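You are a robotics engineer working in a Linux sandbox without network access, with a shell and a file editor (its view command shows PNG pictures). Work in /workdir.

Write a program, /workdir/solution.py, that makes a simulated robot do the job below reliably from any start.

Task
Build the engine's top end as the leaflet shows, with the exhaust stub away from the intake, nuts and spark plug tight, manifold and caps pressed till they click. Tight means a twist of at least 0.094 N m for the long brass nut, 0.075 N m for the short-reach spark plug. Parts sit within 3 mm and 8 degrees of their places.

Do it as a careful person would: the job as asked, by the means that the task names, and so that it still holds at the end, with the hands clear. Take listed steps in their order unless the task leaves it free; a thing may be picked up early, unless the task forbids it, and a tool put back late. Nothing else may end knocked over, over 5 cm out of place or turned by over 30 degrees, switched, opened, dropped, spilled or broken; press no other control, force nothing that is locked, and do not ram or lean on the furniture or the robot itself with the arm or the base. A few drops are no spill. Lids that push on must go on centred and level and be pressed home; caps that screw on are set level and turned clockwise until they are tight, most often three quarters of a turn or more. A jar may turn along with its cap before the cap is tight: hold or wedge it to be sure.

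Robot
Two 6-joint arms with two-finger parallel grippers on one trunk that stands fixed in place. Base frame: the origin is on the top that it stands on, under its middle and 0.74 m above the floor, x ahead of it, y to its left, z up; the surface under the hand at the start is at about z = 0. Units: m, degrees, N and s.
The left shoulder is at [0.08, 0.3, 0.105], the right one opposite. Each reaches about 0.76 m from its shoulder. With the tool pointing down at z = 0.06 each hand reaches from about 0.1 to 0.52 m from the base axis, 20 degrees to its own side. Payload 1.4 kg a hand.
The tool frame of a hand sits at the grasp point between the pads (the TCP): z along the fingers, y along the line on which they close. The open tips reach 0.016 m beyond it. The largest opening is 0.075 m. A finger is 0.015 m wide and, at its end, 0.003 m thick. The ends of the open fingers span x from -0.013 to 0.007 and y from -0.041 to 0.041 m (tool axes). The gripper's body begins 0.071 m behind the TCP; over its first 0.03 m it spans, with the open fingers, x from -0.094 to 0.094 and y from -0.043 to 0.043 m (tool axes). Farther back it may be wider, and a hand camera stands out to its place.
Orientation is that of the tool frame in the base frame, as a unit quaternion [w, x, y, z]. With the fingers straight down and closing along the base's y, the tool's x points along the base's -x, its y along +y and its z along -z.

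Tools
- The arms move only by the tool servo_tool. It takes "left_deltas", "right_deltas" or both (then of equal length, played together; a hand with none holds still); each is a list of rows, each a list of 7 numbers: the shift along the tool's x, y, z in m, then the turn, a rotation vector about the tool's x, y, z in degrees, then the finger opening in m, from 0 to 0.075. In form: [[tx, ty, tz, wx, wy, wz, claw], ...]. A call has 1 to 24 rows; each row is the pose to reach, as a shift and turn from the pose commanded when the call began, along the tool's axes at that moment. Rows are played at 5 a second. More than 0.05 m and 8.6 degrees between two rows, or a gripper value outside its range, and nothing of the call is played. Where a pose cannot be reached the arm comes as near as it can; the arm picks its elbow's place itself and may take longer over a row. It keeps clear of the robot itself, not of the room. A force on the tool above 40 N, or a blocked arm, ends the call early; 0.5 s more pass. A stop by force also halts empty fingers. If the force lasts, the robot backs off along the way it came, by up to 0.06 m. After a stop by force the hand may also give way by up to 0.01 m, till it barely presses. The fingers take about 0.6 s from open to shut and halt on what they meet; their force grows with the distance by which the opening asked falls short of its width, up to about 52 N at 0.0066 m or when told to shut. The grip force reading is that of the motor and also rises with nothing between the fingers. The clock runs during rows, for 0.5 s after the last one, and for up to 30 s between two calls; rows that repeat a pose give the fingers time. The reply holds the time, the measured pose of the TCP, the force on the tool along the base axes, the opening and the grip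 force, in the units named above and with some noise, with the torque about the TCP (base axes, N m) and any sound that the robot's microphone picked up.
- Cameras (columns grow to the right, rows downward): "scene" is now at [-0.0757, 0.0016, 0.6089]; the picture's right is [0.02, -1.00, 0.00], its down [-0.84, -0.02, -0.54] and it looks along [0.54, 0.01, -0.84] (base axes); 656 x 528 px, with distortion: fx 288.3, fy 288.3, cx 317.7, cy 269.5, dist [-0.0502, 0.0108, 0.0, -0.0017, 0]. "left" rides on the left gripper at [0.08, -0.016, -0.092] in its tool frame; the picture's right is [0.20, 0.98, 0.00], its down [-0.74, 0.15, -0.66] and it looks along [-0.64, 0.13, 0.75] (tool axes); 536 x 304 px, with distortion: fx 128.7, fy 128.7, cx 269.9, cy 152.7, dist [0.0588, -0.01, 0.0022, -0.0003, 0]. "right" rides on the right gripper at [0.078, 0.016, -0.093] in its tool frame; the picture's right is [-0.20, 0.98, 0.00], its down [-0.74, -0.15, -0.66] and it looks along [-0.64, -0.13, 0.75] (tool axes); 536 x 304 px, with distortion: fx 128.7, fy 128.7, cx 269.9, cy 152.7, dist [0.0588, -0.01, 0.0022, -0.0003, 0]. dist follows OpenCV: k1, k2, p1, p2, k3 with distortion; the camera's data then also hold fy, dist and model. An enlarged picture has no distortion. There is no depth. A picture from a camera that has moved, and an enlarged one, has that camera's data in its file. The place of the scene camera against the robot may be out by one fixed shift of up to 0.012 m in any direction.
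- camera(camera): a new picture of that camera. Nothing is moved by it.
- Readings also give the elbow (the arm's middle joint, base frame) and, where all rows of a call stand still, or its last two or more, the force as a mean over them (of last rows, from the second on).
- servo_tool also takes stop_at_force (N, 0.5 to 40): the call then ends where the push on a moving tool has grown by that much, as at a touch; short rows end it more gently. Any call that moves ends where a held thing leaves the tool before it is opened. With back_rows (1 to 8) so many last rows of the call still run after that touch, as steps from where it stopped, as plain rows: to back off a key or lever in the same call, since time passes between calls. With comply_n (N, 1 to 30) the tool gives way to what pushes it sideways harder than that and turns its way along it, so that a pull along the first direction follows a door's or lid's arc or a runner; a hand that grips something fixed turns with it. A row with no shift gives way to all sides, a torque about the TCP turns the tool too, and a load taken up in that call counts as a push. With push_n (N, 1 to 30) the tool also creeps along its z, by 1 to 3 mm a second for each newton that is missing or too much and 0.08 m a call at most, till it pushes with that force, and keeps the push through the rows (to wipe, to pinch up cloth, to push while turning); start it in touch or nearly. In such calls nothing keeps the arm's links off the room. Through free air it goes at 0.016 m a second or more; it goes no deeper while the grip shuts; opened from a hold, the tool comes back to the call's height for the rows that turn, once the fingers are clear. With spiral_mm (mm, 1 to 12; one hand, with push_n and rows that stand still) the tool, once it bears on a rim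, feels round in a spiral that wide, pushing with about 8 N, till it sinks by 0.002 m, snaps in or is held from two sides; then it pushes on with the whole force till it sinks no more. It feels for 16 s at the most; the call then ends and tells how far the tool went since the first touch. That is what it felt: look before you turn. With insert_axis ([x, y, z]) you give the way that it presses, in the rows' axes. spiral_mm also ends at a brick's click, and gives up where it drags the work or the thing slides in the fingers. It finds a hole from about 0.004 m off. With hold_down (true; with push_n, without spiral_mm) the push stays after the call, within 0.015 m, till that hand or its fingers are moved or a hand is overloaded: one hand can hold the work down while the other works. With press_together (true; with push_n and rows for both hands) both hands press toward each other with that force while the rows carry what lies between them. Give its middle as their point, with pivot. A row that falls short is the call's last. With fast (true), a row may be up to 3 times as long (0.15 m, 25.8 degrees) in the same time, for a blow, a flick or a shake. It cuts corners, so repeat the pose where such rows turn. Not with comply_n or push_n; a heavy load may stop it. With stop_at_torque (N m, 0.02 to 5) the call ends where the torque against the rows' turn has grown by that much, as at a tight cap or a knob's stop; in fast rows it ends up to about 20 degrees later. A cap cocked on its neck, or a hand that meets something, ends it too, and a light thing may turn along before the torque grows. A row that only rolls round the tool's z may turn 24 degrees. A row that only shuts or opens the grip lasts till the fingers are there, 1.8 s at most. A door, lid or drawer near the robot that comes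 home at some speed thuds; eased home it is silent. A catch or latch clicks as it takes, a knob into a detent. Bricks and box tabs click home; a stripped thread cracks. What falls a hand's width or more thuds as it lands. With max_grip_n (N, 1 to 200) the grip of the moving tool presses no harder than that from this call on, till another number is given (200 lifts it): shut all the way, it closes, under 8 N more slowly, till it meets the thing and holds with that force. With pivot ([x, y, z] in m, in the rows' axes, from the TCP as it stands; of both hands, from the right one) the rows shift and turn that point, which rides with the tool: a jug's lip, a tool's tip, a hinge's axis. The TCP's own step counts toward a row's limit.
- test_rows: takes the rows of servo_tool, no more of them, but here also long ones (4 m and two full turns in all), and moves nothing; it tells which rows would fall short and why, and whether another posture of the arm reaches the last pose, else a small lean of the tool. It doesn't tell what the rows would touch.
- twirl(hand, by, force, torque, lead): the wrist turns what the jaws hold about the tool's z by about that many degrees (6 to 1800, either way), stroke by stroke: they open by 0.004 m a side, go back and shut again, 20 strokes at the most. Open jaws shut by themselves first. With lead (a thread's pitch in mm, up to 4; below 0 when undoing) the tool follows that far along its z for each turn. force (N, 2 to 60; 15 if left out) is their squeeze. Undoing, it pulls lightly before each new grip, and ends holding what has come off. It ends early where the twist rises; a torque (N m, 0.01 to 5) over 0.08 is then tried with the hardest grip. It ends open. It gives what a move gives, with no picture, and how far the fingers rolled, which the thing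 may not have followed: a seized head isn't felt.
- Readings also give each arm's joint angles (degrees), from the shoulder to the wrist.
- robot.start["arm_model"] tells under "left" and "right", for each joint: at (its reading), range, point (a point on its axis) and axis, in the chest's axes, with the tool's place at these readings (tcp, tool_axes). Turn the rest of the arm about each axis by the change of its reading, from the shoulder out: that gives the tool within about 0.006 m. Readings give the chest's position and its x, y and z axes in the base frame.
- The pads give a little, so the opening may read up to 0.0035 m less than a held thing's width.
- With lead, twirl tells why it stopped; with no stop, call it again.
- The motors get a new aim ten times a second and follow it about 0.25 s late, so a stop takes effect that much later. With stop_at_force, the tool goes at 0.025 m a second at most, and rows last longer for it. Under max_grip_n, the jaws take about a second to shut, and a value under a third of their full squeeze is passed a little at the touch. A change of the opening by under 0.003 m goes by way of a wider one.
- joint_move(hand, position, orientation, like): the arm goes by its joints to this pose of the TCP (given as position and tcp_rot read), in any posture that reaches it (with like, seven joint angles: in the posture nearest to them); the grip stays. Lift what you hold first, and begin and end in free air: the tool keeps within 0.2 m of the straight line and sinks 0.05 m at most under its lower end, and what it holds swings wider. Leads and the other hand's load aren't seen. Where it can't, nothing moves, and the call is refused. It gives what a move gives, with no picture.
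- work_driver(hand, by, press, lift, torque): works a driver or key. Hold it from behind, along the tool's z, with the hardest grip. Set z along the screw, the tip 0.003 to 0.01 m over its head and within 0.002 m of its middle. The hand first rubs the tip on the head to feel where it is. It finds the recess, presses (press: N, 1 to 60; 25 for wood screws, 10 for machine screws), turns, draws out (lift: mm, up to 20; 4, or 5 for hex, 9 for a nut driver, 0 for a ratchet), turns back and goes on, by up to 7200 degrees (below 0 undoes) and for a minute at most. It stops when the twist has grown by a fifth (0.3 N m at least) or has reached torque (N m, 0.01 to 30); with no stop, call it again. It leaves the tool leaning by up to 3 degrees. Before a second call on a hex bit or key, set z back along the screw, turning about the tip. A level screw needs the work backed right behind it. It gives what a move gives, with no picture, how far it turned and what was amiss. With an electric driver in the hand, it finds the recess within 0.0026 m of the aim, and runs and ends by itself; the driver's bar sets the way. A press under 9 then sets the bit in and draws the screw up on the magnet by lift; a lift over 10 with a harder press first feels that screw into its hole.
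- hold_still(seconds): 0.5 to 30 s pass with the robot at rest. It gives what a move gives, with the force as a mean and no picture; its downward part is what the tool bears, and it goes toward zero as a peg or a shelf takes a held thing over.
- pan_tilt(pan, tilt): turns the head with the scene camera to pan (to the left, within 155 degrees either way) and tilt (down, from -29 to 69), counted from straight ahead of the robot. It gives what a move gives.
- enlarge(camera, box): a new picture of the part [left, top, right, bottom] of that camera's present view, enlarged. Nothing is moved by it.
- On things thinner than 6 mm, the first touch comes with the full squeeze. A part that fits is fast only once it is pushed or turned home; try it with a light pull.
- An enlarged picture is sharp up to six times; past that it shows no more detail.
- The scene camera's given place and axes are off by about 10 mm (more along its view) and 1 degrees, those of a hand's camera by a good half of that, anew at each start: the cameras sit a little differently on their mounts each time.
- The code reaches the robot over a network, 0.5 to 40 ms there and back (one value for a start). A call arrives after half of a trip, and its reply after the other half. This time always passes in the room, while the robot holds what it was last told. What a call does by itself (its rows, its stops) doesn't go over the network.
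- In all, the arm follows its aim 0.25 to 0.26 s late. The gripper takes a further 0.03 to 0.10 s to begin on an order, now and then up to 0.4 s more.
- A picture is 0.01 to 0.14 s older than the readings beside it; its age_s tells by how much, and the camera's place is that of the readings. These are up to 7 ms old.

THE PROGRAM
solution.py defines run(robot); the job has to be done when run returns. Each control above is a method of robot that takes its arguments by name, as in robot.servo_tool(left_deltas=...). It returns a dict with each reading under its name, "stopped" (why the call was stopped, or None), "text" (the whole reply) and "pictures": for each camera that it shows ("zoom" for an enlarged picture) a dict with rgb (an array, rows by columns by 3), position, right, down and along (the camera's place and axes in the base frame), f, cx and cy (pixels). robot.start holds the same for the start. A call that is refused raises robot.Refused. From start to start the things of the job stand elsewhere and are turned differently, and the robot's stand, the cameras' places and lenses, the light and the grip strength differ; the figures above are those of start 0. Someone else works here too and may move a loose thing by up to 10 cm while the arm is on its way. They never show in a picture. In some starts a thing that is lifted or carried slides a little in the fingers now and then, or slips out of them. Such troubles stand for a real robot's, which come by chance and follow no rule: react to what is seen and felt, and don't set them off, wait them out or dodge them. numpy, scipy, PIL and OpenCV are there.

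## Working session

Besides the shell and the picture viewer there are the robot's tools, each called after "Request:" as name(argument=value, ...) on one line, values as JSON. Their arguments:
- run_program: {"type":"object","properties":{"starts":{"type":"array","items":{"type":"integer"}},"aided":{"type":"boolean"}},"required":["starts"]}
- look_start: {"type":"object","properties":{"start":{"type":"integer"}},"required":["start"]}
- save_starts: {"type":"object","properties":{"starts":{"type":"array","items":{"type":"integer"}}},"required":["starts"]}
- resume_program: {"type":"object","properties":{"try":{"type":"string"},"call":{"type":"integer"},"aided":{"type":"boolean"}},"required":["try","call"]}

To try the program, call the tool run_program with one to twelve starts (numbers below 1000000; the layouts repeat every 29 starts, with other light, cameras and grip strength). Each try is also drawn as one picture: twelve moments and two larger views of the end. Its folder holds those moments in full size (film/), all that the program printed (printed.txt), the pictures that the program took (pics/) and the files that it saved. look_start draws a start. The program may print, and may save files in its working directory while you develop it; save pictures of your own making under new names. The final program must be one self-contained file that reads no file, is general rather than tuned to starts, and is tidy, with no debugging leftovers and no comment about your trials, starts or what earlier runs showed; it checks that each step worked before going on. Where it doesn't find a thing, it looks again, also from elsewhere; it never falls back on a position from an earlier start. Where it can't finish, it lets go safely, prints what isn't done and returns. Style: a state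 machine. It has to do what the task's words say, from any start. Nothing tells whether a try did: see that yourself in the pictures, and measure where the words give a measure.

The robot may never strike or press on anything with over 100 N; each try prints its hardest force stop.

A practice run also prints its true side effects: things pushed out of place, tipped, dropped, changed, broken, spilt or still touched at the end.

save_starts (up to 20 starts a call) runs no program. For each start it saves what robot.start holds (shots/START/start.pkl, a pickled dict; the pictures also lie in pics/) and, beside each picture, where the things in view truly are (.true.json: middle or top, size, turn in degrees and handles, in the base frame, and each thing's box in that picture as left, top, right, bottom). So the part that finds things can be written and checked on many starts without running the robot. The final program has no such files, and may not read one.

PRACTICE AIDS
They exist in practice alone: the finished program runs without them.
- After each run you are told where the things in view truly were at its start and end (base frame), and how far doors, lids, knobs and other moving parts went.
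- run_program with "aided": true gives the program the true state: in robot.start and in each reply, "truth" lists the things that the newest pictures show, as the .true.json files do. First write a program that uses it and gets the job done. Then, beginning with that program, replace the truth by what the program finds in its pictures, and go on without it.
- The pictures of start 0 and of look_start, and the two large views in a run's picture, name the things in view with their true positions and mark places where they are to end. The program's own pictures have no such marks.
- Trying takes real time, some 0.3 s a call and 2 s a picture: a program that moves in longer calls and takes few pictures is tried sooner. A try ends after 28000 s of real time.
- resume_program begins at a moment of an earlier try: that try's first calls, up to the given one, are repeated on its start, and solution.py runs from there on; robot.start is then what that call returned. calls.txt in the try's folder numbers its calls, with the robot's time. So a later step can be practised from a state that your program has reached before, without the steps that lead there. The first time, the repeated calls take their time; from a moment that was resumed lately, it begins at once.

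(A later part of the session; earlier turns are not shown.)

```bash
cd /workdir && cat src/a_geometry.py src/b_shapes.py
```

```text
"""Builds the top end of the engine. Lengths are in millimetres, angles in degrees."""
import copy
import itertools
import math

import cv2
import numpy as np

cv2.setNumThreads(1)


# ---------------------------------------------------------------- poses

def rot(vector):
    """The rotation matrix of a rotation vector."""
    return cv2.Rodrigues(np.radians(np.asarray(vector, float)))[0]


def rotvec(R):
    return np.degrees(cv2.Rodrigues(np.ascontiguousarray(R[:3, :3]))[0][:, 0])


def pose(R=None, p=(0, 0, 0)):
    T = np.eye(4)
    T[:3, 3] = p
    if R is not None:
        T[:3, :3] = R[:3, :3]
    return T


def shift(x=0.0, y=0.0, z=0.0):
    return pose(None, (x, y, z))


def turn(axis, angle):
    """A turn about the x, y or z axis (0, 1, 2)."""
    i, j = (axis + 1) % 3, (axis + 2) % 3
    T = np.eye(4)
    T[i, i] = T[j, j] = math.cos(math.radians(angle))
    T[j, i] = math.sin(math.radians(angle))
    T[i, j] = -T[j, i]
    return T


def inv(T):
    return pose(T[:3, :3].T, -T[:3, :3].T @ T[:3, 3])


def apply(T, points):
    return np.asarray(points) @ T[:3, :3].T + T[:3, 3]


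def unit(v):
    return v / (np.linalg.norm(v, axis=-1, keepdims=True) + 1e-12)


def norm(v):
    return float(np.linalg.norm(v))


def nudged(T, step):
    """T shifted by step[:3] and turned about its own origin by step[3:], both in outer axes."""
    return pose(rot(step[3:6]) @ T[:3, :3], T[:3, 3] + step[:3])


def gap(A, B):
    """The step that nudges A onto B."""
    return np.r_[B[:3, 3] - A[:3, 3], rotvec(B[:3, :3] @ A[:3, :3].T)]


def yaw_of(T):
    return math.degrees(math.atan2(T[1, 0] - T[0, 1], T[0, 0] + T[1, 1]))


def tilt_of(T):
    return math.degrees(math.acos(max(-1.0, min(1.0, T[2, 2]))))


def wrap(angle, period=360.0):
    return (angle + period / 2) % period - period / 2


# ---------------------------------------------------------------- shapes

def circle(radius, z, sides=24):
    a = (np.arange(sides) + 0.5) * 2 * np.pi / sides
    return np.c_[radius * np.cos(a), radius * np.sin(a), np.full(sides, z)]


def oblong(length, width, z, corner=0.0):
    arc = np.radians([0, 22.5, 45, 67.5, 90] if corner else [45])
    points = [(sx * (length / 2 - corner) + corner * math.cos(a), sy * (width / 2 - corner) + corner * math.sin(a), z)
              for k, (sx, sy) in enumerate(((1, 1), (-1, 1), (-1, -1), (1, -1))) for a in arc + k * np.pi / 2]
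    return np.array(points)


class Shape:
    """Four-cornered faces, and points along their edges with the normals on either side."""

    def __init__(self, faces, edges):
        self.faces = faces
        self.normals = unit(np.cross(faces[:, 2] - faces[:, 0], faces[:, 3] - faces[:, 1]))
        self.edges = edges

    def __add__(self, other):
        return Shape(np.concatenate([self.faces, other.faces]), np.concatenate([self.edges, other.edges]))

    def __radd__(self, other):
        return self

    def moved(self, T):
        edges = self.edges @ T[:3, :3].T
        edges[:, 0] += T[:3, 3]
        faces = apply(T, self.faces)
        return Shape(faces if np.linalg.det(T) > 0 else faces[:, ::-1], edges)

    def at(self, x=0.0, y=0.0, z=0.0):
        return self.moved(shift(x, y, z))

    def where(self, keep):
        """The same body with only those edge points for which keep(x, y, z) holds."""
        return Shape(self.faces, self.edges[keep(*self.edges[:, 0].T)])

    def dots(self, spacing):
        """Points all over the skin, about that far apart."""
        points = [self.faces.reshape(-1, 3)]
        for a, b, c, d in self.faces:
            u = np.linspace(0, 1, 2 + int(max(norm(b - a), norm(c - d)) / spacing))[:, None, None]
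            v = np.linspace(0, 1, 2 + int(max(norm(d - a), norm(c - b)) / spacing))[:, None]
            points.append(((a + u * (b - a)) * (1 - v) + (d + u * (c - d)) * v).reshape(-1, 3))
        points = np.concatenate(points)
        return points[np.unique(np.floor(points / (0.75 * spacing)), axis=0, return_index=True)[1]]


def loft(rings, step=2.5):
    """The skin over anticlockwise rings that run up the outside of a body."""
    rings = np.array(rings, float)
    after = np.roll(rings, -1, 1)
    faces = np.stack([rings[:-1], after[:-1], after[1:], rings[1:]], 2)
    normals = unit(np.cross(faces[:, :, 2] - faces[:, :, 0], faces[:, :, 3] - faces[:, :, 1]))
    first = 0 if np.allclose(rings[0], rings[-1]) else 1
    lines = [np.stack([rings[:-1], after[:-1], np.roll(normals, 1, 0), normals], 2)[first:],
             np.stack([rings[:-1], rings[1:], np.roll(normals, 1, 1), normals], 2)]
    lines = np.concatenate([each.reshape(-1, 4, 3) for each in lines])
    lines = lines[(lines[:, 2] * lines[:, 3]).sum(1) < 0.9995]
    counts = np.ceil(np.linalg.norm(lines[:, 1] - lines[:, 0], axis=1) / step).astype(int)
    edges = np.repeat(lines, counts, 0)
    along = np.concatenate([(np.arange(n) + 0.5) / n for n in counts])
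    edges[:, 1] -= edges[:, 0]
    edges[:, 0] += along[:, None] * edges[:, 1]
    edges[:, 1] = unit(edges[:, 1])
    return Shape(faces.reshape(-1, 4, 3), edges)


def lathe(profile, sides=24, step=2.5):
    return loft([circle(r, z, sides) for r, z in profile], step)


def prism(ring, top, step=2.5):
    up = np.array([0, 0, top - ring[0, 2]])
    middle = np.broadcast_to(ring.mean(0), ring.shape)
    return loft([middle, ring, ring + up, middle + up], step)


def block(length, width, bottom, top, corner=0.0, step=2.5):
    return prism(oblong(length, width, bottom, corner), top, step)


def rim(ring, step=2.5):
    """The edge of a hole in a face that looks up."""
    edges = prism(ring - (0, 0, 1), ring[0, 2], step).edges
    edges = edges[edges[:, 0, 2] > ring[0, 2] - 0.01]
    edges[:, 2], edges[:, 3] = (0, 0, 1), (0, 0, 0.5)
    return Shape(np.zeros((0, 4, 3)), edges)


def hidden(points, eye, bodies, slack=0.7):
    """Which of the points lie behind one of the bodies, each a (shape, pose), as seen from the eye."""
    rays = (points - eye).astype(np.float32)
    rays *= 1 - slack / np.linalg.norm(rays, axis=1, keepdims=True)
    covered = np.zeros(len(points), bool)
    for shape, T in bodies:
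        faces = shape.faces - apply(inv(T), eye)
        depth = (faces[:, 0] * shape.normals).sum(1)
        front = depth < 0
        faces = faces[front]
        own = rays @ T[:3, :3].astype(np.float32)
        inside = own @ (shape.normals[front] / depth[front, None]).T.astype(np.float32) > 1
        walls = np.cross(faces, np.roll(faces, -1, 1)).astype(np.float32)
        for k in range(4):
            inside &= own @ walls[:, k].T <= 0
        covered |= inside.any(1)
    return covered


def outline(shape, T, eye, others=(), most=500):
    """The edge points of a shape that show from the eye, and their directions, in the shape's frame."""
    point, along, first, second = shape.edges.transpose(1, 0, 2)
    sight = apply(inv(T), eye) - point
    a, b = (first * sight).sum(1) > 0, (second * sight).sum(1) > 0
    chosen = np.flatnonzero((a != b) | (a & ((first * second).sum(1) < 0.85)))
    if len(chosen) > most:
        chosen = chosen[np.linspace(0, len(chosen) - 1, most).astype(int)]
    chosen = chosen[~hidden(apply(T, point[chosen]), eye, [(shape, T), *others])]
    return point[chosen], along[chosen]


# ---------------------------------------------------------------- the bench
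# Its frame lies on the table under the bore: x away from the robot, the intake toward -y.

DECK, STUD_TOP, INTAKE_TOP, INTAKE_Y = 84.0, 178.0, 79.5, -82.0
STUDS = ((20, -26), (-20, 26), (20, 26), (-20, -26))
CORNERS = tuple(itertools.product((-1, 1), repeat=2))


def crankcase():
    crank = shift(z=43.8) @ turn(1, -90)
    pieces = [block(124, 190, 0, 8, step=4).at(0, -25),
              block(58.2, 78.2, 78, DECK, 7).where(lambda x, y, z: z > 83),
              block(52.3, 74.7, 8, 78, 4),
              lathe([(16.5, DECK), (16.5, 119.5), (14.5, 121.2), (0, 121.2)], 32),
              (lathe([(22, 56), (22, 73.5), (17.8, 73.5), (17.8, INTAKE_TOP), (0, INTAKE_TOP)], 32)
               + rim(oblong(17.4, 23.6, INTAKE_TOP))).at(0, INTAKE_Y),
              block(41.5, 105, 8, 56, 5).at(0, -52.5).where(lambda x, y, z: z < 52),
              lathe([(0, -51.4), (32.5, -51.4), (32.5, -36), (0, -36)], 32).moved(crank),
              lathe([(31.1, 26), (31.1, 33), (0, 33)], 32).moved(crank),
              lathe([(13.7, 33), (13.7, 41), (0, 41)]).moved(crank),
              lathe([(5.5, 41), (5.5, 56), (0, 56)], 12).moved(crank)]
    pieces += [prism(circle(6.2, 8, 6), 12).at(51.2 * a, 84.2 * b - 25).where(lambda x, y, z: z > 11.9)
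               for a, b in CORNERS]
    stud = lathe([(3, DECK), (3, STUD_TOP - 1.8), (2, STUD_TOP), (0, STUD_TOP)], 16, 1.5)
    return pieces + [stud.at(x, y).where(lambda x, y, z: abs(z - STUD_TOP + 1.8) > 0.1) for x, y in STUDS]


def boards():
    pieces = [block(7, 190, 9, 17).at(34.4, 230.4)]
    for x, y, length, width in ((-17.9, 230.4, 165, 220), (-7.8, -290.3, 185, 200)):
        pieces.append(block(length, width, 0, 9, step=3).at(x, y).where(lambda x, y, z: z > 8))
        pieces += [prism(circle(3.3, 9, 12), 10.4).at(x + a * (length / 2 - 7), y + b * (width / 2 - 7))
                   for a, b in CORNERS]
    pieces += [block(75, 5.8, 9, 17).at(-52.8, y) for y in (154.4, 196.6, 264.6, 306.8)]
    return pieces + [prism(circle(3, 9, 12), 15).at(-14.8, y) for y in (-220.7, -270.7)]


HOLDERS = ((50, -230.3, 13.4, 7.2, 21.5), (45, -350.4, 20.5, 14.2, 29.7))
RINGS = [lathe([(outer, 9), (outer, top), (inner, top), (inner, 9)]).at(x, y) for x, y, outer, inner, top in HOLDERS]
FIXTURES = crankcase() + boards()
ENGINE = sum(crankcase())
BENCH = sum(FIXTURES + RINGS)
NEIGHBOURS = [block(120, 220, 0, 100).at(372, 420), prism(circle(42, 0), 70).at(360, -408),
              prism(circle(58, 0), 85).at(68, 600), prism(circle(52, 0), 35).at(-58, 603),
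              block(2000, 100, 0, 2000, step=2000).at(0, -740), block(100, 2000, 0, 2000, step=2000).at(475, 0)]
TABLE = block(3000, 3000, -40, 0, step=3000)
LEAFLET = block(300, 427, -4, 0, step=10).at(150).moved(turn(1, -60)).where(lambda x, y, z: z > 1.732 * x - 0.1)
FOOTING = [lathe([(50, 0), (50, 8), (0, 8)], 32).where(lambda x, y, z: z > 7.9)] + [
    block(68, 200, 0, 2, 8).at(60, y).where(lambda x, y, z: (z > 1.9) & (abs(y) < 255)) for y in (-300, 300)]


# ---------------------------------------------------------------- the hand

def finger():
    """One finger in the tool's frame, with its pad on y = 0."""
    sections = ((-60, 8.0, -70.5, 4.4, 23.6, 2.6), (-49.0, 8.0, -65.5, 3.4, 23.6, 2.6), (-11.5, 5.3, -30.0, 0.8, 7.6, -0.5),
                (3.6, 5.5, -16.8, 0.0, 5.0, 0), (12.0, 5.5, -8.8, 0, 3.4, 0), (16, 5.5, -5.4, 0, 3.1, 0))
    rings = [np.array([(front - bevel, back, z), (rear, back, z), (rear, pad, z), (front, pad, z)])
             for z, front, rear, pad, back, bevel in sections]
    return loft(rings + [np.broadcast_to(rings[-1].mean(0), (4, 3))], 2).where(lambda x, y, z: z > -50)


FINGER = finger()
TIP = 16.0
FINGER_SKIN = np.r_[[p for p in FINGER.dots(3.0) if p[2] > 2], [p for p in FINGER.dots(6.0) if p[2] <= 2]]
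PALM_SKIN = block(92, 88, -92, -61).at(-42).dots(10.0)
LIMB = lathe([(0, -45), (45, -45), (45, 300), (0, 300)], 8, 400)
PEDESTAL = prism(circle(50, 0, 8), 140, 400)
POLE = loft([circle(20, 100, 8), circle(20, 550, 8) - (68, 0, 0)], 500) + prism(circle(52, 0, 8), 50, 400)


def fingers(opening):
    one = FINGER.at(0, opening / 2)
    return one + one.moved(np.diag([1.0, -1, 1, 1]))


def hand_skin(opening):
    one = FINGER_SKIN + (0, opening / 2, 0)
    return np.r_[one, one * (1, -1, 1), PALM_SKIN]


# ---------------------------------------------------------------- the parts

class Kind:
    """A sort of part. Its frame lies in the middle of its underside as it is fitted.

    tints: the least and most of its colour (see tint); holds: (width, bottom, top, depth) of the bands for the
    pads, the widest last; period: the turn about its axis that leaves it the same (0 if it is round); facets: the
    same for where it can be gripped; rests: the tilts about y at which it can lie; reversible: either end may go
    down."""

    def __init__(self, name, shape, tints, holds, period=0, facets=None, rests=(0,), reversible=False, mass=0.01,
                 squeeze=200):
        self.name, self.shape, self.tints, self.holds, self.period = name, shape, np.array(tints), holds, period
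        self.facets = period if facets is None else facets
        self.rests, self.reversible, self.mass, self.squeeze = rests, reversible, mass, squeeze
        self.corners = np.unique(shape.faces.reshape(-1, 3).round(2), axis=0)
        self.height = float(self.corners[:, 2].max())
        self.middle = np.array([0, 0, self.height / 2])
        self.radius = float(np.linalg.norm(self.corners - self.middle, axis=1).max())
        self.skin = shape.dots(max(4.0, self.radius / 7))
        self._sketches = {}

    def sketch(self, eye):
        """A rough outline as seen from an eye given in the part's frame."""
        key = tuple(np.round(6 * unit(eye - self.middle)))
        if key not in self._sketches:
            points, along = outline(self.shape, np.eye(4), self.middle + 300 * unit(np.array(key)), most=200)
            every = max(1, len(points) // 48)
            self._sketches[key] = points[::every], along[::every]
        return self._sketches[key]

    def resting(self, x, y, level, yaw, tilt):
        """The pose in which the part lies on a level with its middle over (x, y)."""
        T = turn(2, yaw) @ turn(1, tilt) @ shift(*-self.middle)
        return shift(x, y, level - apply(T, self.corners)[:, 2].min()) @ T


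def tube(outer, inner, height, bevel):
    return lathe([(inner, 0), (outer - bevel, 0), (outer, bevel), (outer, height - bevel), (outer - bevel, height),
                  (inner, height), (inner, 0)], 24, 1.2)


def cup(outer, inner, height):
    return lathe([(0, height - 2), (inner, height - 2), (inner, 0), (outer, 0), (outer, height - 1),
                  (outer - 1, height), (0, height)], 32, 2).where(lambda x, y, z: (z < 1) | (np.hypot(x, y) > inner + 0.2))


def stud_holes(radius, z):
    return sum(rim(circle(radius, z, 16)).at(y, x) for x, y in STUDS)


def gasket(bore, hole):
    return block(78, 58, 0, 1, 7) + rim(circle(bore, 1, 48)) + stud_holes(hole, 1)


def cylinder():
    return (block(78, 58, 0, 56, 7).where(lambda x, y, z: (z < 0.1) | (z > 55.9)) + rim(circle(17, 56, 48))
            + stud_holes(5.1, 56) + lathe([(9.5, 39), (9.5, 54), (0, 54)], step=1).moved(shift(z=21) @ turn(1, 90)))


def head():
    bosses = sum(lathe([(7.8, 7), (7.8, 23.6), (3.5, 23.6), (3.5, 7)], 16).at(y, x) for x, y in STUDS)
    bosses += lathe([(13.2, 7), (13.2, 23.8), (7.2, 23.8), (7.2, 7)], 32)
    fins = sum(block(76, 1.6, 7, 22.4, step=8).at(0, 7.1 * k) for k in (-1.5, -0.5, 0.5, 1.5))
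    return block(78, 58, 0, 7, 7) + (bosses + fins).where(lambda x, y, z: z > 22.3) + stud_holes(3.5, 0).moved(turn(0, 180))


def plug():
    return (lathe([(0, 0), (5.8, 0), (6.5, 0.7), (6.5, 10.5), (9.5, 10.5), (9.5, 20.3)], step=2)
            + prism(circle(12.1, 20.3, 6), 29.8, 2).moved(turn(2, 30))
            + lathe([(5.9, 29.8), (5.9, 60), (4.4, 62), (2.9, 62), (2.9, 68), (0, 68)], 16, 2))


def reed():
    wedge = loft([oblong(0, 0, 0), oblong(2.4, 22.3, 0), oblong(16.5, 22.3, 20)], 2)
    return wedge + lathe([(0, 20), (16, 20), (16, 22.7), (11, 22.7), (11, 35), (8.1, 35), (8.1, 22.7)], 32, 2)


def manifold():
    return lathe([(11.5, 17), (18.2, 11), (18.2, 0), (22, 0), (22, 13), (13.6, 19.5), (13.6, 34), (11.5, 34),
                  (11.5, 17)], 32).where(lambda x, y, z: (z < 0.1) | (z > 33.9) | (np.hypot(x, y) > np.interp(z, (11, 19.5), (21, 13))))


def nut():
    hole = rim(circle(3.2, 0, 16))
    return prism(circle(7.5, 0, 6), 18, 1.2).moved(turn(2, 30)) + hole.at(z=18) + hole.moved(turn(0, 180))


METAL, BLACK = ((-0.7, -0.4, -0.6), (3, 0.0, -0.05)), ((-4, -0.5, -0.6), (-0.25, 0.0, -0.05))
DOWEL = Kind("dowel", tube(4.85, 3.4, 19, 0.5), BLACK, [(9.7, 0, 19, 10)], rests=(0, 90), reversible=True)
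BASE_GASKET = Kind("base gasket", gasket(18.3, 5.2), ((-1, -1.2, -0.3), (1, -0.35, 0.3)), [(58, 0, 1, 6)], 180,
                   reversible=True, squeeze=25)
CYLINDER = Kind("cylinder", cylinder(), METAL, [(58, 0, 56, 20)], 360, 180, rests=(0, -90, 180), mass=0.25)
HEAD_GASKET = Kind("head gasket", gasket(17.2, 3.4), ((-1.5, -0.3, -0.5), (2, 0.8, 1)), [(58, 0, 1, 6)], 180,
                   reversible=True, squeeze=25)
HEAD = Kind("head", head(), BLACK, [(58, 0, 7, 6.5)], 180, rests=(0, 90, 180), mass=0.12)
WASHER = Kind("washer", tube(7.5, 3.4, 3, 0.4), METAL, [(15, 0, 3, 5)], rests=(0, 27), reversible=True)
NUT = Kind("nut", nut(), ((-1.5, -0.2, 0.2), (1, 0.4, 1.5)), [(13, 0, 18, 11)], 60, rests=(0, 90), reversible=True)
PLUG = Kind("spark plug", plug(), METAL, [(21, 20.3, 29.8, 11)], 60, rests=(0, 82, 98), mass=0.05)
SUPPRESSOR = Kind("suppressor cap", cup(10, 6.5, 43), ((-1.5, 0.2, 0.15), (1, 1.1, 1.5)), [(20, 0, 43, 18)],
                  rests=(0, 90, 180))
REED = Kind("reed valve", reed(), ((-1.5, -0.4, -0.6), METAL[1]), [(22, 22.7, 35, 10), (32, 20, 22.7, 6.5)], 180, 0,
            rests=(0, 54, 112, 180))
MANIFOLD = Kind("manifold", manifold(), BLACK, [(27.2, 19.5, 34, 12), (44, 0, 13, 11)], rests=(0, 90, 112, 180))
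DUST_CAP = Kind("red cap", cup(17.5, 14, 11.5), ((-1.5, 0.55, -0.5), (1, 2, 0.25)), [(35, 0, 11.5, 9)],
                rests=(0, 90, 180))


class Step:
    """A part's place on the engine, the height at which its underside first meets its guide, how it is made
    fast, and how far it may be left to slide down by itself."""

    def __init__(self, kind, place, entry, finish="lay", slide=0.0, yaw=90):
        self.kind, self.seat, self.finish, self.slide = kind, shift(*place) @ turn(2, yaw), finish, slide
        self.entry = entry - place[2]


STEPS = [*(Step(DOWEL, (x, y, 75), STUD_TOP, slide=45) for x, y in STUDS[:2]),
         Step(BASE_GASKET, (0, 0, DECK), STUD_TOP, slide=40),
         Step(CYLINDER, (0, 0, 85), STUD_TOP),
         Step(HEAD_GASKET, (0, 0, 141), STUD_TOP, slide=15),
         Step(HEAD, (0, 0, 142), STUD_TOP, slide=3),
         *(Step(WASHER, (x, y, 166), STUD_TOP, slide=4) for x, y in STUDS),
         *(Step(NUT, (x, y, 169), STUD_TOP, "screw") for x, y in STUDS),
         Step(PLUG, (0, 0, 155.5), 166, "screw"),
         Step(SUPPRESSOR, (0, 0, 188), 223.5, "press"),
         Step(REED, (0, INTAKE_Y, 59.5), INTAKE_TOP, slide=5, yaw=0),
         Step(MANIFOLD, (0, INTAKE_Y, 73.5), 83, "press"),
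         Step(DUST_CAP, (0, INTAKE_Y, 98), 107.5, "press")]
KINDS = (CYLINDER, HEAD, BASE_GASKET, HEAD_GASKET, MANIFOLD, DUST_CAP, SUPPRESSOR, PLUG, REED, NUT, WASHER, DOWEL)
```

```bash
cd /workdir && cat src/c_vision.py src/d_kinematics.py src/e_world.py
```

```text
# ---------------------------------------------------------------- pictures

EDGE = 0.035
FRAME = 100


class View:
    """A picture with the pose T of its camera (x to the right, y down) and the bodies near its lens."""

    def __init__(self, picture):
        self._take(picture["rgb"], float(picture["f"]), np.array([picture["cx"], picture["cy"]], float))
        self.dist = picture.get("dist")
        u, _, vt = np.linalg.svd(np.array([picture[k] for k in ("right", "down", "along")], float).T)
        self.read = pose(u @ vt, 1000 * np.asarray(picture["position"], float))
        self.T = self.read
        self.near = []

    def _take(self, rgb, f, centre):
        self.rgb, self.f, self.centre = np.ascontiguousarray(rgb, np.uint8), f, centre
        self.height, self.width = self.rgb.shape[:2]
        self._tones = self._fields = self._half = None

    @property
    def eye(self):
        return self.T[:3, 3]

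    def pixels(self, local):
        """The pixels of points given in the camera's frame."""
        xy = local[..., :2] / np.maximum(local[..., 2:], 1e-3)
        if self.dist is not None:
            k1, k2, p1, p2 = self.dist[:4]
            x, y = np.clip(xy[..., 0], -9, 9), np.clip(xy[..., 1], -9, 9)
            r2 = np.minimum(x * x + y * y, 5.0)
            grow = 1 + k1 * r2 + k2 * r2 * r2
            xy = np.stack([x * grow + 2 * p1 * x * y + p2 * (r2 + 2 * x * x),
                           y * grow + 2 * p2 * x * y + p1 * (r2 + 2 * y * y)], -1)
        return xy * self.f + self.centre

    def project(self, points):
        return self.pixels(apply(inv(self.T), points))

    def shows(self, uv, border=3):
        return ((uv >= border) & (uv <= (self.width - 1 - border, self.height - 1 - border))).all(-1)

    def rays(self, uv):
        xy = (np.asarray(uv, float) - self.centre) / self.f
        return np.concatenate([xy, np.ones_like(xy[..., :1])], -1) @ self.T[:3, :3].T

    def on_level(self, uv, z):
        """Where the rays of an enlarged picture meet the level z."""
        ray = self.rays(uv)
        return self.eye + ray * (z - self.eye[2]) / ray[..., 2:]

    @property
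    def tones(self):
        if self._tones is None:
            self._tones = cv2.GaussianBlur(np.log(self.rgb.astype(np.float32) + 25), (0, 0), 0.8)
        return self._tones

    @property
    def fields(self):
        """For eight directions, how clearly an edge with that normal passes each pixel."""
        if self._fields is None:
            gx, gy = (cv2.Sobel(self.tones, cv2.CV_32F, k, 1 - k, scale=1 / 8) for k in (1, 0))
            total = np.ones((1, 3), np.float32)
            xx, yy, xy = (cv2.transform(each, total) for each in (gx * gx, gy * gy, gx * gy))
            power = xx + yy + 1e-9
            strength = power / (power + EDGE ** 2)
            c, s = (xx - yy) / power, 2 * xy / power
            self._fields = np.zeros((8, self.height + 2 * FRAME, self.width + 2 * FRAME), np.int8)
            for k in range(8):
                match = np.maximum(c * math.cos(k * math.pi / 4) + s * math.sin(k * math.pi / 4), 0)
                field = cv2.GaussianBlur(strength * match * match, (0, 0), 1.0)
                self._fields[k, FRAME:-FRAME, FRAME:-FRAME] = 100 * (field - 0.6 * cv2.blur(field, (13, 13)))
        return self._fields

    def halved(self, times=1):
        if times <= 0:
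            return self
        if self._half is None:
            self._half = copy.copy(self)
            self._half._take(cv2.pyrDown(self.rgb), self.f / 2, self.centre / 2)
        self._half.T = self.T
        return self._half.halved(times - 1)

    def trace(self, T, points, along):
        """The pixels and picture normals of edge points whose frame has the pose T in the camera's."""
        uv = self.pixels(apply(T, points))
        direction = unit(self.pixels(apply(T, points + 0.2 * along)) - uv)
        return uv, direction[:, ::-1] * (1, -1)

    def slide(self, uv, normal, reach):
        """How well the edge points match the picture for each shift of up to reach pixels."""
        seen = self.shows(uv, reach - FRAME + 1)
        bins = np.round(np.arctan2(normal[seen, 1], normal[seen, 0]) * 8 / np.pi).astype(int) % 8
        u, v = (np.round(uv[seen]).astype(int) + FRAME - reach).T
        windows = np.lib.stride_tricks.sliding_window_view(self.fields, (2 * reach + 1,) * 2, (1, 2))
        return windows[bins, v, u].sum(0, np.int16 if len(u) < 320 else np.int32) / np.float32(100 * max(len(uv), 1))

    def crossings(self, uv, normal, reach):
        """The places and strengths of the edges that cross each normal."""
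        steps = np.arange(-reach - 2, reach + 3, dtype=np.float32)
        line = uv[:, None] + steps[None, :, None] * normal[:, None]
        side = normal[:, None, ::-1] * (1, -1)
        left, right = (cv2.remap(self.tones, (line + k * side).astype(np.float32), None, cv2.INTER_LINEAR,
                                 borderMode=cv2.BORDER_REPLICATE) for k in (-1, 1))
        both = left + right
        across = (((both[:, 2:] - both[:, :-2]) / 4) ** 2).sum(2)
        lengthwise = (((left - right)[:, 2:-2] / 2) ** 2).sum(2)
        slope = np.sqrt(across)
        before, here, beyond = slope[:, :-2], slope[:, 1:-1], slope[:, 2:]
        peak = (here >= before) & (here > beyond)
        place = steps[2:-2] + peak * (beyond - before) / (2 * np.abs(2 * here - before - beyond) + 1e-9)
        return place, peak * here ** 2 / (here ** 2 + 5 * lengthwise + EDGE ** 2)


def peak(scores):
    """The best of the scores that View.slide gives, and its shift."""
    v, u = np.unravel_index(scores.argmax(), scores.shape)
    return float(scores[v, u]), np.array([u, v]) - len(scores) // 2


class Fit:
    """Draws modelled edges onto those of pictures.

    Each sighting is (view, points, directions, place); place(x) gives the points' frame in the camera's
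    for the unknowns x, which start at zero with the given spread."""

    def __init__(self, sightings, spread, reach=6, start=None):
        spread = np.asarray(spread, float)
        self.prior = np.linalg.inv(spread) if spread.ndim == 2 else np.diag(1 / spread ** 2)
        self.x = np.zeros(len(spread)) if start is None else np.array(start, float)
        self.sightings = sightings
        self.score, self.count, self.information = 0.0, 0, 0 * self.prior
        for width in (reach, max(3, reach // 2), 3):
            self._refine(width)

    def _refine(self, reach):
        slopes, places, strengths = [], [], []
        for view, points, along, place in self.sightings:
            uv, normal = view.trace(place(self.x), points, along)
            seen = view.shows(uv)
            if seen.any():
                uv, normal, points = uv[seen], normal[seen], points[seen]
                moves = [view.pixels(apply(place(self.x + 0.02 * e), points)) - uv for e in np.eye(len(self.x))]
                slopes.append((np.array(moves) * normal).sum(2).T / 0.02)
                found = view.crossings(uv, normal, reach)
                places.append(found[0])
                strengths.append(found[1])
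        if not slopes:
            return
        J, place, strength = (np.concatenate(each) for each in (slopes, places, strengths))
        step = np.zeros(len(self.x))
        for sigma in np.geomspace(reach / 2, max(0.7, reach / 6), 6):
            share = strength * np.exp(-0.5 * ((place - (J @ step)[:, None]) / sigma) ** 2)
            total = share.sum(1) + 1e-9
            weight = total / (total + 0.3) / (1 + sigma ** 2)
            self.information = J.T @ (J * weight[:, None])
            pull = J.T @ (weight * (share * place).sum(1) / total)
            step = np.linalg.solve(self.information + self.prior, pull - self.prior @ self.x)
        self.x = self.x + step
        self.support = (strength * np.exp(-0.5 * ((place - (J @ step)[:, None]) / 1.2) ** 2)).max(1)
        self.score, self.count = float(self.support.mean()), len(J)


# ---------------------------------------------------------------- kinematics

SIDE = {"left": 1, "right": -1}
DOWN = pose(np.diag([-1.0, 1.0, -1.0]))
FLANGE = pose(np.array([[0, 0, 1.0], [0, 1, 0], [-1, 0, 0]]), (166.3, 0, -44))
AXES = (2, 1, 1, 1, 2, 0)
LINKS = ((0, 0, 0), (20, 0, 0), (0, 0, 264), (245, 0, 60), (74, 0, 0), (0, 0, 0))
MASSES = ((1, 1.3, (0, 0, 132)), (2, 0.9, (122, 0, 54)), (3, 0.47, (60, 0, 50)), (4, 0.4, (10, 0, 0)),
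          (5, 0.6, (65, 0, -3)))


def foot(hand):
    return np.array([60.0, 300.0 * SIDE[hand], 105.0])


def chain(hand, q):
    """The frames of the six links and of the tool."""
    frames, T = [], shift(*foot(hand))
    for axis, link, angle in zip(AXES, LINKS, q):
        joint = turn(axis, angle)
        joint[:3, 3] = link
        T = T @ joint
        frames.append(T)
    return frames + [T @ FLANGE]


def joints(hand, T):
    """The joint angles for a tool pose, or None beyond the arm's length."""
    wrist = T @ inv(FLANGE)
    x, y, z = wrist[:3, 3] - foot(hand)
    swing = math.degrees(math.atan2(y, x))
    M = turn(2, -swing) @ wrist
    sway, pitch = math.asin(max(-1, min(1, M[1, 0]))), math.atan2(-M[2, 0], M[0, 0])
    roll = math.atan2(-M[1, 2], M[1, 1])
    out, up = math.hypot(x, y) - 20 - 74 * math.cos(pitch), z + 74 * math.sin(pitch)
    upper, fore = 264, math.hypot(245, 60)
    cosine = (out * out + up * up - upper * upper - fore * fore) / (2 * upper * fore)
    if abs(cosine) > 1:
        return None
    bend = math.acos(cosine)
    shoulder = math.atan2(out, up) - math.atan2(fore * math.sin(bend), upper + fore * cosine)
    elbow = bend - math.atan2(245, 60)
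    return np.r_[swing, np.degrees([shoulder, elbow, pitch - shoulder - elbow, sway, roll])]


def leeway(q):
    """How far the joints are from their nearest end."""
    if q is None:
        return -99.0
    return float(min((q - (-148, -88, -72, -88, -88, -118)).min(), ((148, 118, 85, 88, 88, 118) - q).min()))


def burden(frames, load):
    """The torques (N m) that gravity puts on the joints with a load (kg) in the hand."""
    torque = np.zeros(6)
    for link, mass, centre in (*MASSES, (6, load, (0, 0, 15))):
        x, y, _ = apply(frames[link], centre)
        for j in range(1, min(link, 5) + 1):
            axis, origin = frames[j][:3, AXES[j]], frames[j][:3, 3]
            torque[j] += 0.00981 * mass * (axis[1] * (x - origin[0]) - axis[0] * (y - origin[1]))
    return torque


class Calibration:
    """A Kalman filter for where the bench stands and for how cameras and joints differ from their readings.

    It holds the bench's shift and turn, the scene camera's error and, for each arm, the joints' offsets, their
    sag under load, their play and the error of the tool's frame."""

    FIRST = {"left": 10, "right": 34}
    PLAY = np.array([0.09, 0.07, 0.09, 0.12, 0.15, 0.15])

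    def __init__(self):
        self.x = np.r_[np.zeros(10), np.tile(np.r_[np.zeros(6), 0, 0.02, 0.03, 0.39, 0.26, 0.14, np.zeros(12)], 2)]
        arm = np.r_[1.2, 0.7, 1.2, 2, 1.7, 2, 0.01, 0.04, 0.08, 0.25, 0.4, 0.2, self.PLAY, [0.9] * 3, [0.25] * 3]
        self.P = np.diag(np.r_[30, 30, 0.3, 3, 10, 10, 15, 1.2, 1.2, 1.2, arm, arm] ** 2)

    def bench(self):
        """The bench's pose in the robot's base frame."""
        return shift(*self.x[:3]) @ turn(2, self.x[3])

    def head(self, read):
        """The scene camera's pose in the base frame."""
        return read @ nudged(np.eye(4), self.x[4:10])

    def _errors(self, hand, q, load):
        offset, sag, play, tool = self.x[self.FIRST[hand]:][:24].reshape(4, 6)
        return offset + play + sag * burden(chain(hand, q), load), nudged(np.eye(4), tool)

    def frames(self, hand, q, load=0.0):
        """The links and the tool in the bench's frame at these readings."""
        error, tool = self._errors(hand, q, load)
        frames = inv(self.bench()) @ chain(hand, q + error)
        frames[-1] = frames[-1] @ tool
        return frames

    def reading(self, hand, T, load=0.0):
        """The joint readings at which the tool has a pose on the bench, or None out of reach."""
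        q = joints(hand, self.bench() @ T @ inv(nudged(np.eye(4), self.x[self.FIRST[hand] + 18:][:6])))
        if leeway(q) < -8:
            return q
        return q - self._errors(hand, q - self.x[self.FIRST[hand]:][:6], load)[0]

    def moved(self, hand, travel):
        """Forgets the play of joints that have moved."""
        at = self.FIRST[hand] + 12 + np.arange(6)
        kept = np.ones(len(self.x))
        kept[at] = np.exp(-np.abs(travel) / 12)
        self.x, self.P = self.x * kept, self.P * np.outer(kept, kept)
        self.P[at, at] += (1 - kept[at] ** 2) * self.PLAY ** 2

    def slopes(self, camera):
        """How the pose that camera() gives changes with the filter's state."""
        now, x, columns = camera(), self.x, []
        for step in 0.01 * np.eye(len(x)):
            self.x = x + step
            columns.append(gap(now, camera()) / 0.01)
        self.x = x
        return np.array(columns).T

    def spread(self, J):
        return J @ self.P @ J.T + np.diag(np.tile([0.02] * 3 + [0.002] * 3, len(J) // 6) ** 2)

    def assume(self, camera, T):
        """Takes the likeliest state in which the camera has that pose, without becoming any surer."""
        for _ in range(2):
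            J = self.slopes(camera)
            self.x = self.x + self.P @ J.T @ np.linalg.solve(self.spread(J), gap(camera(), T))

    def learn(self, J, fit):
        spread, information = self.spread(J), fit.information / 4
        self.x = self.x + self.P @ J.T @ np.linalg.solve(spread, fit.x)
        gain = self.P @ J.T @ np.linalg.solve(np.eye(len(J)) + information @ spread, information)
        self.P = self.P - gain @ J @ self.P
        self.P = (self.P + self.P.T) / 2


# ---------------------------------------------------------------- what stands where

def solid(points, top=None):
    """An upright box or cylinder round the points: middle, direction, half sides, rounding and top."""
    flat = np.ascontiguousarray(points[:, :2], np.float32)
    top = points[:, 2].max() if top is None else top
    (x, y), (length, width), angle = cv2.minAreaRect(flat)
    centre, radius = cv2.minEnclosingCircle(flat)
    if math.pi * radius ** 2 < length * width:
        return [*centre, 1, 0, 0, 0, radius, top]
    return [x, y, math.cos(math.radians(angle)), math.sin(math.radians(angle)), length / 2, width / 2, 0, top]


def stepped(points, shares=(0, 0.3, 0.5, 0.7)):
    """Solids that follow a body where it narrows toward its top."""
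    low, high = points[:, 2].min(), points[:, 2].max()
    solids = []
    for lower, upper in zip(shares, (*shares[1:], 1)):
        step = solid(points[points[:, 2] >= low + lower * (high - low)], low + upper * (high - low))
        if solids and sum(step[4:7]) > sum(solids[-1][4:7]) - 1.5:
            solids[-1][7] = step[7]
        else:
            solids.append(step)
    return solids


def beside(solids, points):
    """How far each point is from each solid, seen from above."""
    x, y, c, s, a, b, rounding, _ = solids.T[:, :, None]
    dx, dy = points[:, 0] - x, points[:, 1] - y
    u, v = np.abs(c * dx + s * dy) - a, np.abs(c * dy - s * dx) - b
    return np.sqrt(np.maximum(u, 0) ** 2 + np.maximum(v, 0) ** 2) + np.minimum(np.maximum(u, v), 0) - rounding


def distances(solids, points, far=40.0):
    """How far each point is from the nearest solid."""
    low, high = points.min(0), points.max(0)
    close = beside(solids, (low + high)[None] / 2)[:, 0] < far + norm((high - low)[:2]) / 2
    solids = solids[close & (solids[:, 7] > low[2] - far)].astype(np.float32)
    points = points.astype(np.float32)
    side, over = beside(solids, points), points[:, 2] - solids[:, 7:]
    apart = np.where((side > 0) & (over > 0), np.sqrt(side * side + over * over), np.maximum(side, over))
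    return apart.min(0, initial=far)


FIXED = np.array([solid(piece.faces.reshape(-1, 3)) for piece in FIXTURES + NEIGHBOURS + [TABLE]]
                 + [[x + dx, y + dy, 1, 0, 0, 0, (outer - inner) / 2, top] for x, y, outer, inner, top in HOLDERS
                    for dx, dy, _ in circle((outer + inner) / 2, 0, int(outer))])
FLOORS = FIXED[(FIXED[:, 7] < 18) & (FIXED[:, 4:6].max(1) > 30)]


class Part:
    def __init__(self, kind, T, score):
        self.kind, self.T, self.score = kind, T, score
        self.seat = None
        self.setbacks = 0

    @property
    def middle(self):
        return apply(self.T, self.kind.middle)

    @property
    def skin(self):
        return apply(self.T, self.kind.skin)

    def overlaps(self, other):
        return any(beside(np.array([solid(a.skin)]), b.middle[None])[0, 0] < 0
                   and b.skin[:, 2].min() < a.skin[:, 2].max() - 0.6 and a.skin[:, 2].min() < b.skin[:, 2].max() + 1
                   for a, b in ((self, other), (other, self))) or norm(self.middle - other.middle) < 8


class World:
    """The bench with the parts that are known to lie on it or to sit on the engine."""

    def __init__(self):
        self.calibration = Calibration()
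        self.leaflet = None
        self.parts = []

    @property
    def base(self):
        return inv(self.calibration.bench())

    def loose(self, kind):
        return [part for part in self.parts if part.kind is kind and part.seat is None]

    def bodies(self, but=None):
        return [(BENCH, np.eye(4))] + [(part.kind.shape, part.T) for part in self.parts if part is not but]

    def furniture(self):
        """The solids of everything but the parts."""
        robot = [circle(52, 60), circle(42, 130), circle(24, 330) - (8, 0, 0), circle(40, 700) - (50, 0, 0)]
        robot += [ring + (60, y, 0) for y in (-300, 300) for ring in (circle(45, 140), oblong(68, 200, 2))]
        board = [oblong(200 - x, 435, 1.74 * (x + 10)) + (100 + x / 2 - 3, 0, 0) for x in range(0, 150, 10)]
        return np.r_[FIXED, [solid(apply(self.base, ring)) for ring in robot],
                     [solid(apply(self.leaflet, ring)) for ring in board]]

    def solids(self, but=None):
        parts = [step for part in self.parts if part is not but for step in stepped(part.skin)]
        return np.r_[self.furniture(), np.reshape(parts, (-1, 8))]

    def level(self, point, margin=0.0):
        """The height of the table, board or rail under a point."""
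        return float(FLOORS[beside(FLOORS, point[None])[:, 0] < margin, 7].max(initial=0))
```

```bash
cd /workdir && cat src/f_seeing.py src/g_robot.py
```

```text
# ---------------------------------------------------------------- finding things in pictures

FAINT, CLEAR = 0.38, 0.52


def aligned(view, points, along, centre, reach, rolls, depths):
    """Likely poses of the view's camera, from sliding the edges over the picture."""
    ahead, found = unit(centre - view.eye), []
    for roll, depth in itertools.product(rolls, depths):
        T = nudged(view.T, np.r_[ahead * depth, ahead * roll])
        score, moved = peak(view.slide(*view.trace(inv(T), points, along), reach))
        found.append((score, T @ shift(*(-moved * apply(inv(T), centre)[2] / view.f))))
    return [T for _, T in sorted(found, key=lambda each: -each[0])[:5]]


def relocate(view, shape, others, centre):
    """The best pose for the camera of a view in which the shape is only roughly where it is expected."""
    points, along = outline(shape, np.eye(4), view.eye, others, 900)
    tried = []
    for T in aligned(view.halved(), points[::2], along[::2], centre, 40, (-6, -3, 0, 3, 6), (-20, 0, 20)):
        fit = Fit([(view, points, along, lambda x, T=T: inv(nudged(T, x)))], [20] * 3 + [5] * 3, 12)
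        tried.append((fit.score, nudged(T, fit.x)))
    return max(tried, key=lambda each: each[0])


def about(T, middle):
    """The poses that small steps about a point of it give to a frame, as a function of the step."""
    centred, back = T @ shift(*middle), shift(*-np.asarray(middle))
    return lambda x: nudged(centred, x) @ back


def match(view, kind, T, spread, others, reach=5):
    """Fits a part to a picture. Gives how well it shows there, and its pose."""
    place, start, score = about(T, kind.middle), None, 0.0
    for width in (reach, 3):
        points, along = outline(kind.shape, T, view.eye, most=260)
        spots = apply(T, points)
        seen = view.shows(view.project(spots)) & ~hidden(spots, view.eye, others, 2.5)
        if seen.sum() < max(12, 0.3 * len(seen)):
            return 0.0, T
        fit = Fit([(view, points[seen], along[seen], lambda x: inv(view.T) @ place(x))], spread, width, start)
        T, start, score = place(fit.x), fit.x, fit.score * min(1.0, 0.55 + 0.6 * seen.mean())
        if score < 0.25:
            break
    return score, T


def tint(view, kind, T, others):
    """The part's brightness, redness and yellowness against the wood round it, as logarithms."""
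    points = apply(T, kind.middle + 0.85 * (kind.skin[::1 + len(kind.skin) // 150] - kind.middle))
    uv = view.project(points[~hidden(points, view.eye, others)])
    u, v = uv[view.shows(uv)].round().astype(int).T
    if not len(u):
        return np.zeros(3)
    mix = np.array([[1 / 3, 1, 0], [1 / 3, -1, 1], [1 / 3, 0, -1]])
    all_over = np.log(view.rgb[::6, ::6].reshape(-1, 3) + 8.0) @ mix
    wood = all_over[all_over[:, 1:].sum(1) >= np.median(all_over[:, 1:].sum(1))]
    return np.median(np.log(view.rgb[v, u] + 8.0) @ mix, 0) - np.median(wood, 0)


def hunt(world, view, kind, tilts, allowed):
    """Poses at which the picture has edges like those of a part at rest, with rough scores."""
    cell, found = 0.12 * view.f, []
    spans = [(np.arange(n) + 0.5) * size / n for size in (view.width, view.height) for n in [math.ceil(size / cell)]]
    pixels = np.array(list(itertools.product(*spans)))
    spots = view.on_level(pixels[view.rays(pixels)[:, 2] < -0.25], 6 + kind.height / 3)
    for x, y, z in spots[allowed(spots, 0.1 * np.linalg.norm(spots - view.eye, axis=1))]:
        across = 2 * kind.radius * view.f / apply(inv(view.T), (x, y, z))[2]
        small = view.halved(round(math.log2(across / 42)))
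        reach = min(int(0.06 * small.f) + 2, 70)
        for tilt in tilts:
            period = kind.period if tilt % 180 == 0 else 180 if kind.reversible and tilt == 90 else 360
            for yaw in range(0, period or 1, 12 if kind.radius > 30 else 45 if kind is WASHER else 20):
                T = kind.resting(x, y, 6, yaw, tilt)
                edges = small.trace(inv(view.T) @ T, *kind.sketch(apply(inv(T), view.eye)))
                score, moved = peak(small.slide(*edges, reach))
                found.append((score, small, small.project(apply(T, kind.middle)) + moved, yaw, tilt))
    poses = []
    for score, small, uv, yaw, tilt in sorted(found, key=lambda each: -each[0])[:40]:
        lift = apply(kind.resting(0, 0, 0, yaw, tilt), kind.middle)[2]
        for level in (17, 9, 8, 0):
            spot = small.on_level(uv, level + lift)
            if world.level(spot, 0.5 * kind.radius if level == 17 and kind.height < 2 else 0) >= level:
                if allowed(spot[None], 0)[0]:
                    poses.append((score, view, kind.resting(*spot[:2], level, yaw, tilt)))
                break
    return poses


def likeness(view, kind, T, others):
    """1 where the picture has the part's colour, less the more it differs."""
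    colour = tint(view, kind, T, others)
    excess = np.maximum(np.maximum(kind.tints[0] - colour, colour - kind.tints[1]), 0)
    return max(0.4, 1 - float(excess @ (1, 2.5, 2.5)))


def sightings(world, views, kind, tilts, allowed, wanted):
    """Up to so many parts of a kind that the pictures show and the world doesn't hold yet."""
    rough = sorted((each for view in views for each in hunt(world, view, kind, tilts, allowed)), key=lambda e: -e[0])
    tried, parts, kept = [], [], []
    for _, view, T in rough:
        spot = apply(T, kind.middle)
        if len(tried) < 10 + 5 * wanted and sum(norm(spot - other) < kind.radius for other in tried) < 4:
            tried.append(spot)
            others = world.bodies() + view.near
            rocking = 5 if kind.height < 2 else 0.3 if abs(T[2, 2]) > 0.99 else 3
            spread = (4, 4, 0.5 * rocking, rocking, rocking, 12)
            score, T = match(view, kind, T, spread, others, 8 if kind.radius > 20 else 4)
            parts.append(Part(kind, T, score * likeness(view, kind, T, others)))
    for part in sorted(parts, key=lambda each: -each.score):
        if part.score > FAINT and len(kept) < wanted and not any(part.overlaps(other) for other in kept + world.parts):
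            kept.append(part)
    return kept


def anchor(world, view, camera, shape=BENCH, reach=8):
    """Teaches the calibration what the fixed edges in a picture say about the pose that camera() gives."""
    T = view.T = camera()
    others = view.near + world.bodies()[1:]
    inside = view.shows(view.project(shape.edges[:, 0]), -10)
    points, along = outline(Shape(shape.faces, shape.edges[inside]), np.eye(4), view.eye, others, 1000)
    if len(points) < 70:
        return 0.0
    J = world.calibration.slopes(camera)
    spread = world.calibration.spread(J)
    fit = Fit([(view, points, along, lambda x: inv(nudged(T, x)))], spread, reach)
    surprise = math.sqrt(fit.x @ np.linalg.solve(spread, fit.x))
    note("anchor", fit.score, fit.count, fit.x, "surprise", surprise)  #D
    if fit.score < FAINT or surprise > 8:
        return 0.0
    world.calibration.learn(J, fit)
    view.T = camera()
    mark(view, points)  #D
    return fit.score


# ---------------------------------------------------------------- the robot

PARKED = np.array([0.0, -45, 25, 35, 0, 0])
READY = np.array([0.0, -5, 0, 70, 0, 0])


class Setback(Exception):
    """A move or a check didn't come out as meant."""


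class Rig:
    """The robot with its latest readings, its two arms and its scene camera."""

    def __init__(self, robot, world):
        self.robot, self.world, self.readings = robot, world, robot.start
        self.lenses = {name: View(picture) for name, picture in robot.start["pictures"].items()}
        self.arms = [Arm(self, hand) for hand in SIDE]

    def call(self, name, **arguments):
        reply = getattr(self.robot, name)(**arguments)
        called(name, arguments, reply)  #D
        if "time" in reply:
            self.readings = reply
            for arm in self.arms:
                arm.update(reply)
        return reply

    def enlarge(self, camera, pixel, f):
        """A picture with about that focal length round a pixel of the camera's whole view."""
        lens = self.lenses[camera]
        size = np.array([lens.width, lens.height], float)
        half = size / 2 / min(max(f / lens.f, 1.0), 6.0)
        middle = np.clip(pixel, half, size - half)
        box = np.r_[middle - half, middle + half].tolist()
        return View(self.call("enlarge", camera=camera, box=box)["pictures"]["zoom"])

    def head_pose(self):
        return self.world.base @ self.world.calibration.head(self.lenses["scene"].read)

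    def scene(self, pixel, f):
        view = self.enlarge("scene", pixel, f)
        view.T = self.head_pose()
        view.near = [(POLE, self.world.base)] + [body for arm in self.arms for body in arm.bodies()]
        return view

    def scene_pixel(self, point):
        return self.lenses["scene"].pixels(apply(inv(self.head_pose()), point))


class Arm:
    """One arm: its readings, the pose that it was last told, its camera and the part in its fingers."""

    def __init__(self, rig, hand):
        self.rig, self.hand, self.world = rig, hand, rig.world
        self.q = None
        self.update(rig.readings)
        self.aim, self.claw, self.trim = self.q, self.opening, np.zeros(3)
        self.given_mount = self.mount = inv(chain(hand, self.q)[-1]) @ rig.lenses[hand].read
        self.held = self.grip = None

    def update(self, reply):
        w, *v = reply[self.hand + "_tcp_rot"]
        R = rot(unit(np.array(v, float)) * 2 * math.degrees(math.atan2(norm(v), w)))
        self._read(pose(R, 1000 * np.array(reply[self.hand + "_position"])))
        self.opening = 1000 * reply[self.hand + "_grip_width"]

    def _read(self, T):
        q = joints(self.hand, T)
        if self.q is not None:
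            self.world.calibration.moved(self.hand, q - self.q)
        self.q = q

    @property
    def load(self):
        return self.held.kind.mass if self.held else 0.0

    def frames(self, q):
        return self.world.calibration.frames(self.hand, q, self.load)

    def reading(self, T):
        return self.world.calibration.reading(self.hand, T, self.load)

    @property
    def tool(self):
        return self.frames(self.q)[-1]

    def camera_pose(self):
        return self.tool @ self.mount

    def bodies(self):
        frames = self.frames(self.q)
        return [(PEDESTAL, shift(*frames[0, :2, 3])), (LIMB, frames[1]), (LIMB, frames[2] @ turn(1, 76)),
                (fingers(self.opening), frames[-1])]

    def look(self, point, f):
        pixel = self.rig.lenses[self.hand].pixels(apply(inv(self.camera_pose()), point))
        view = self.rig.enlarge(self.hand, pixel, f)
        self._read(view.read @ inv(self.given_mount))
        view.T = self.camera_pose()
        view.near = self.bodies() + ([(self.held.kind.shape, self.tool @ self.grip)] if self.held else [])
        return view

    # -- moving

    def play(self, path, claws=None, **options):
        """Sends joint readings as rows, and raises a setback where the robot stops short."""
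        claws = [self.claw] * len(path) if claws is None else claws
        sounds = ""
        for first in range(0, len(path), 24):
            start, rows = inv(chain(self.hand, self.aim)[-1]), []
            for self.aim, self.claw in zip(path[first:first + 24], claws[first:]):
                D = start @ chain(self.hand, self.aim)[-1]
                rows.append(np.r_[D[:3, 3] / 1000, rotvec(D), min(max(self.claw / 1000, 0), 0.075)].tolist())
            reply = self.rig.call("servo_tool", **{self.hand + "_deltas": rows}, **options)
            sounds += str(reply.get("sound", ""))
            if reply["stopped"]:
                self.aim = self.q
                raise Setback(reply["stopped"])
        return sounds

    def rows(self, corners, step, swing=8.0):
        """Readings that lead from the present aim through the corners in steps that one row can take."""
        path = []
        for a, b in zip([self.aim, *corners], corners):
            poses = [chain(self.hand, a + share * (b - a))[-1] for share in np.linspace(0, 1, 7)]
            moves = np.array([gap(A, B) for A, B in zip(poses, poses[1:])])
            size = max(np.linalg.norm(moves[:, :3], axis=1).max() / step, np.linalg.norm(moves[:, 3:], axis=1).max() / swing)
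            count = int(6 * size) + 1
            path += [a + (b - a) * (k + 1) / count for k in range(count)]
        return path

    def travel(self, goal, claw=None):
        """Goes to joint readings by a way that is clear of everything."""
        path = self.rows(route(self, goal), 45.0)
        last = path[-2] if len(path) > 1 else self.aim
        self.claw, self.trim = self.claw if claw is None else claw, np.zeros(3)
        self.play(path[:-1] + [0.4 * last + 0.6 * goal, 0.1 * last + 0.9 * goal, goal])
        if norm(gap(self.tool, self.frames(goal)[-1])[:3]) > 15:
            self.aim = self.q
            raise Setback("the arm didn't get where it was sent")

    def told(self, T):
        """The readings to ask for so that the tool comes to a pose."""
        q = self.reading(shift(*self.trim) @ T)
        if leeway(q) < -1.5:
            raise Setback("a pose is out of reach")
        return q

    def move(self, T, step=20.0, **options):
        """Goes straight to a pose, slowing toward the end. Gives what is left of the way."""
        start = shift(*-self.trim) @ self.frames(self.aim)[-1]
        way = gap(start, T)
        count = int(max(norm(way[:3]) / step, norm(way[3:]) / 5) + 1.4)
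        shares = 1 - np.linspace(1, 0, count + 1)[1:] ** 1.5
        self.play([self.told(nudged(start, share * way)) for share in shares], **options)
        return gap(self.tool, T)[:3]

    def settle(self, T, sideways=0.6, upright=1.0, tries=5, step=20.0):
        """Goes to a pose in free air and makes up for the joints' friction."""
        for _ in range(tries):
            left = self.move(T, step)
            if norm(left[:2]) < sideways and abs(left[2]) < upright:
                break
            self.trim = np.clip(self.trim + 0.7 * left, -5, 5)
        note("settled", _ + 1, left, "trim", self.trim)  #D
        return left

    def jaws(self, opening, **options):
        self.play([self.aim] * 2, [opening] * 2, **options)

    def park(self):
        if np.abs(self.aim - PARKED).max() > 3:
            self.travel(PARKED)
```

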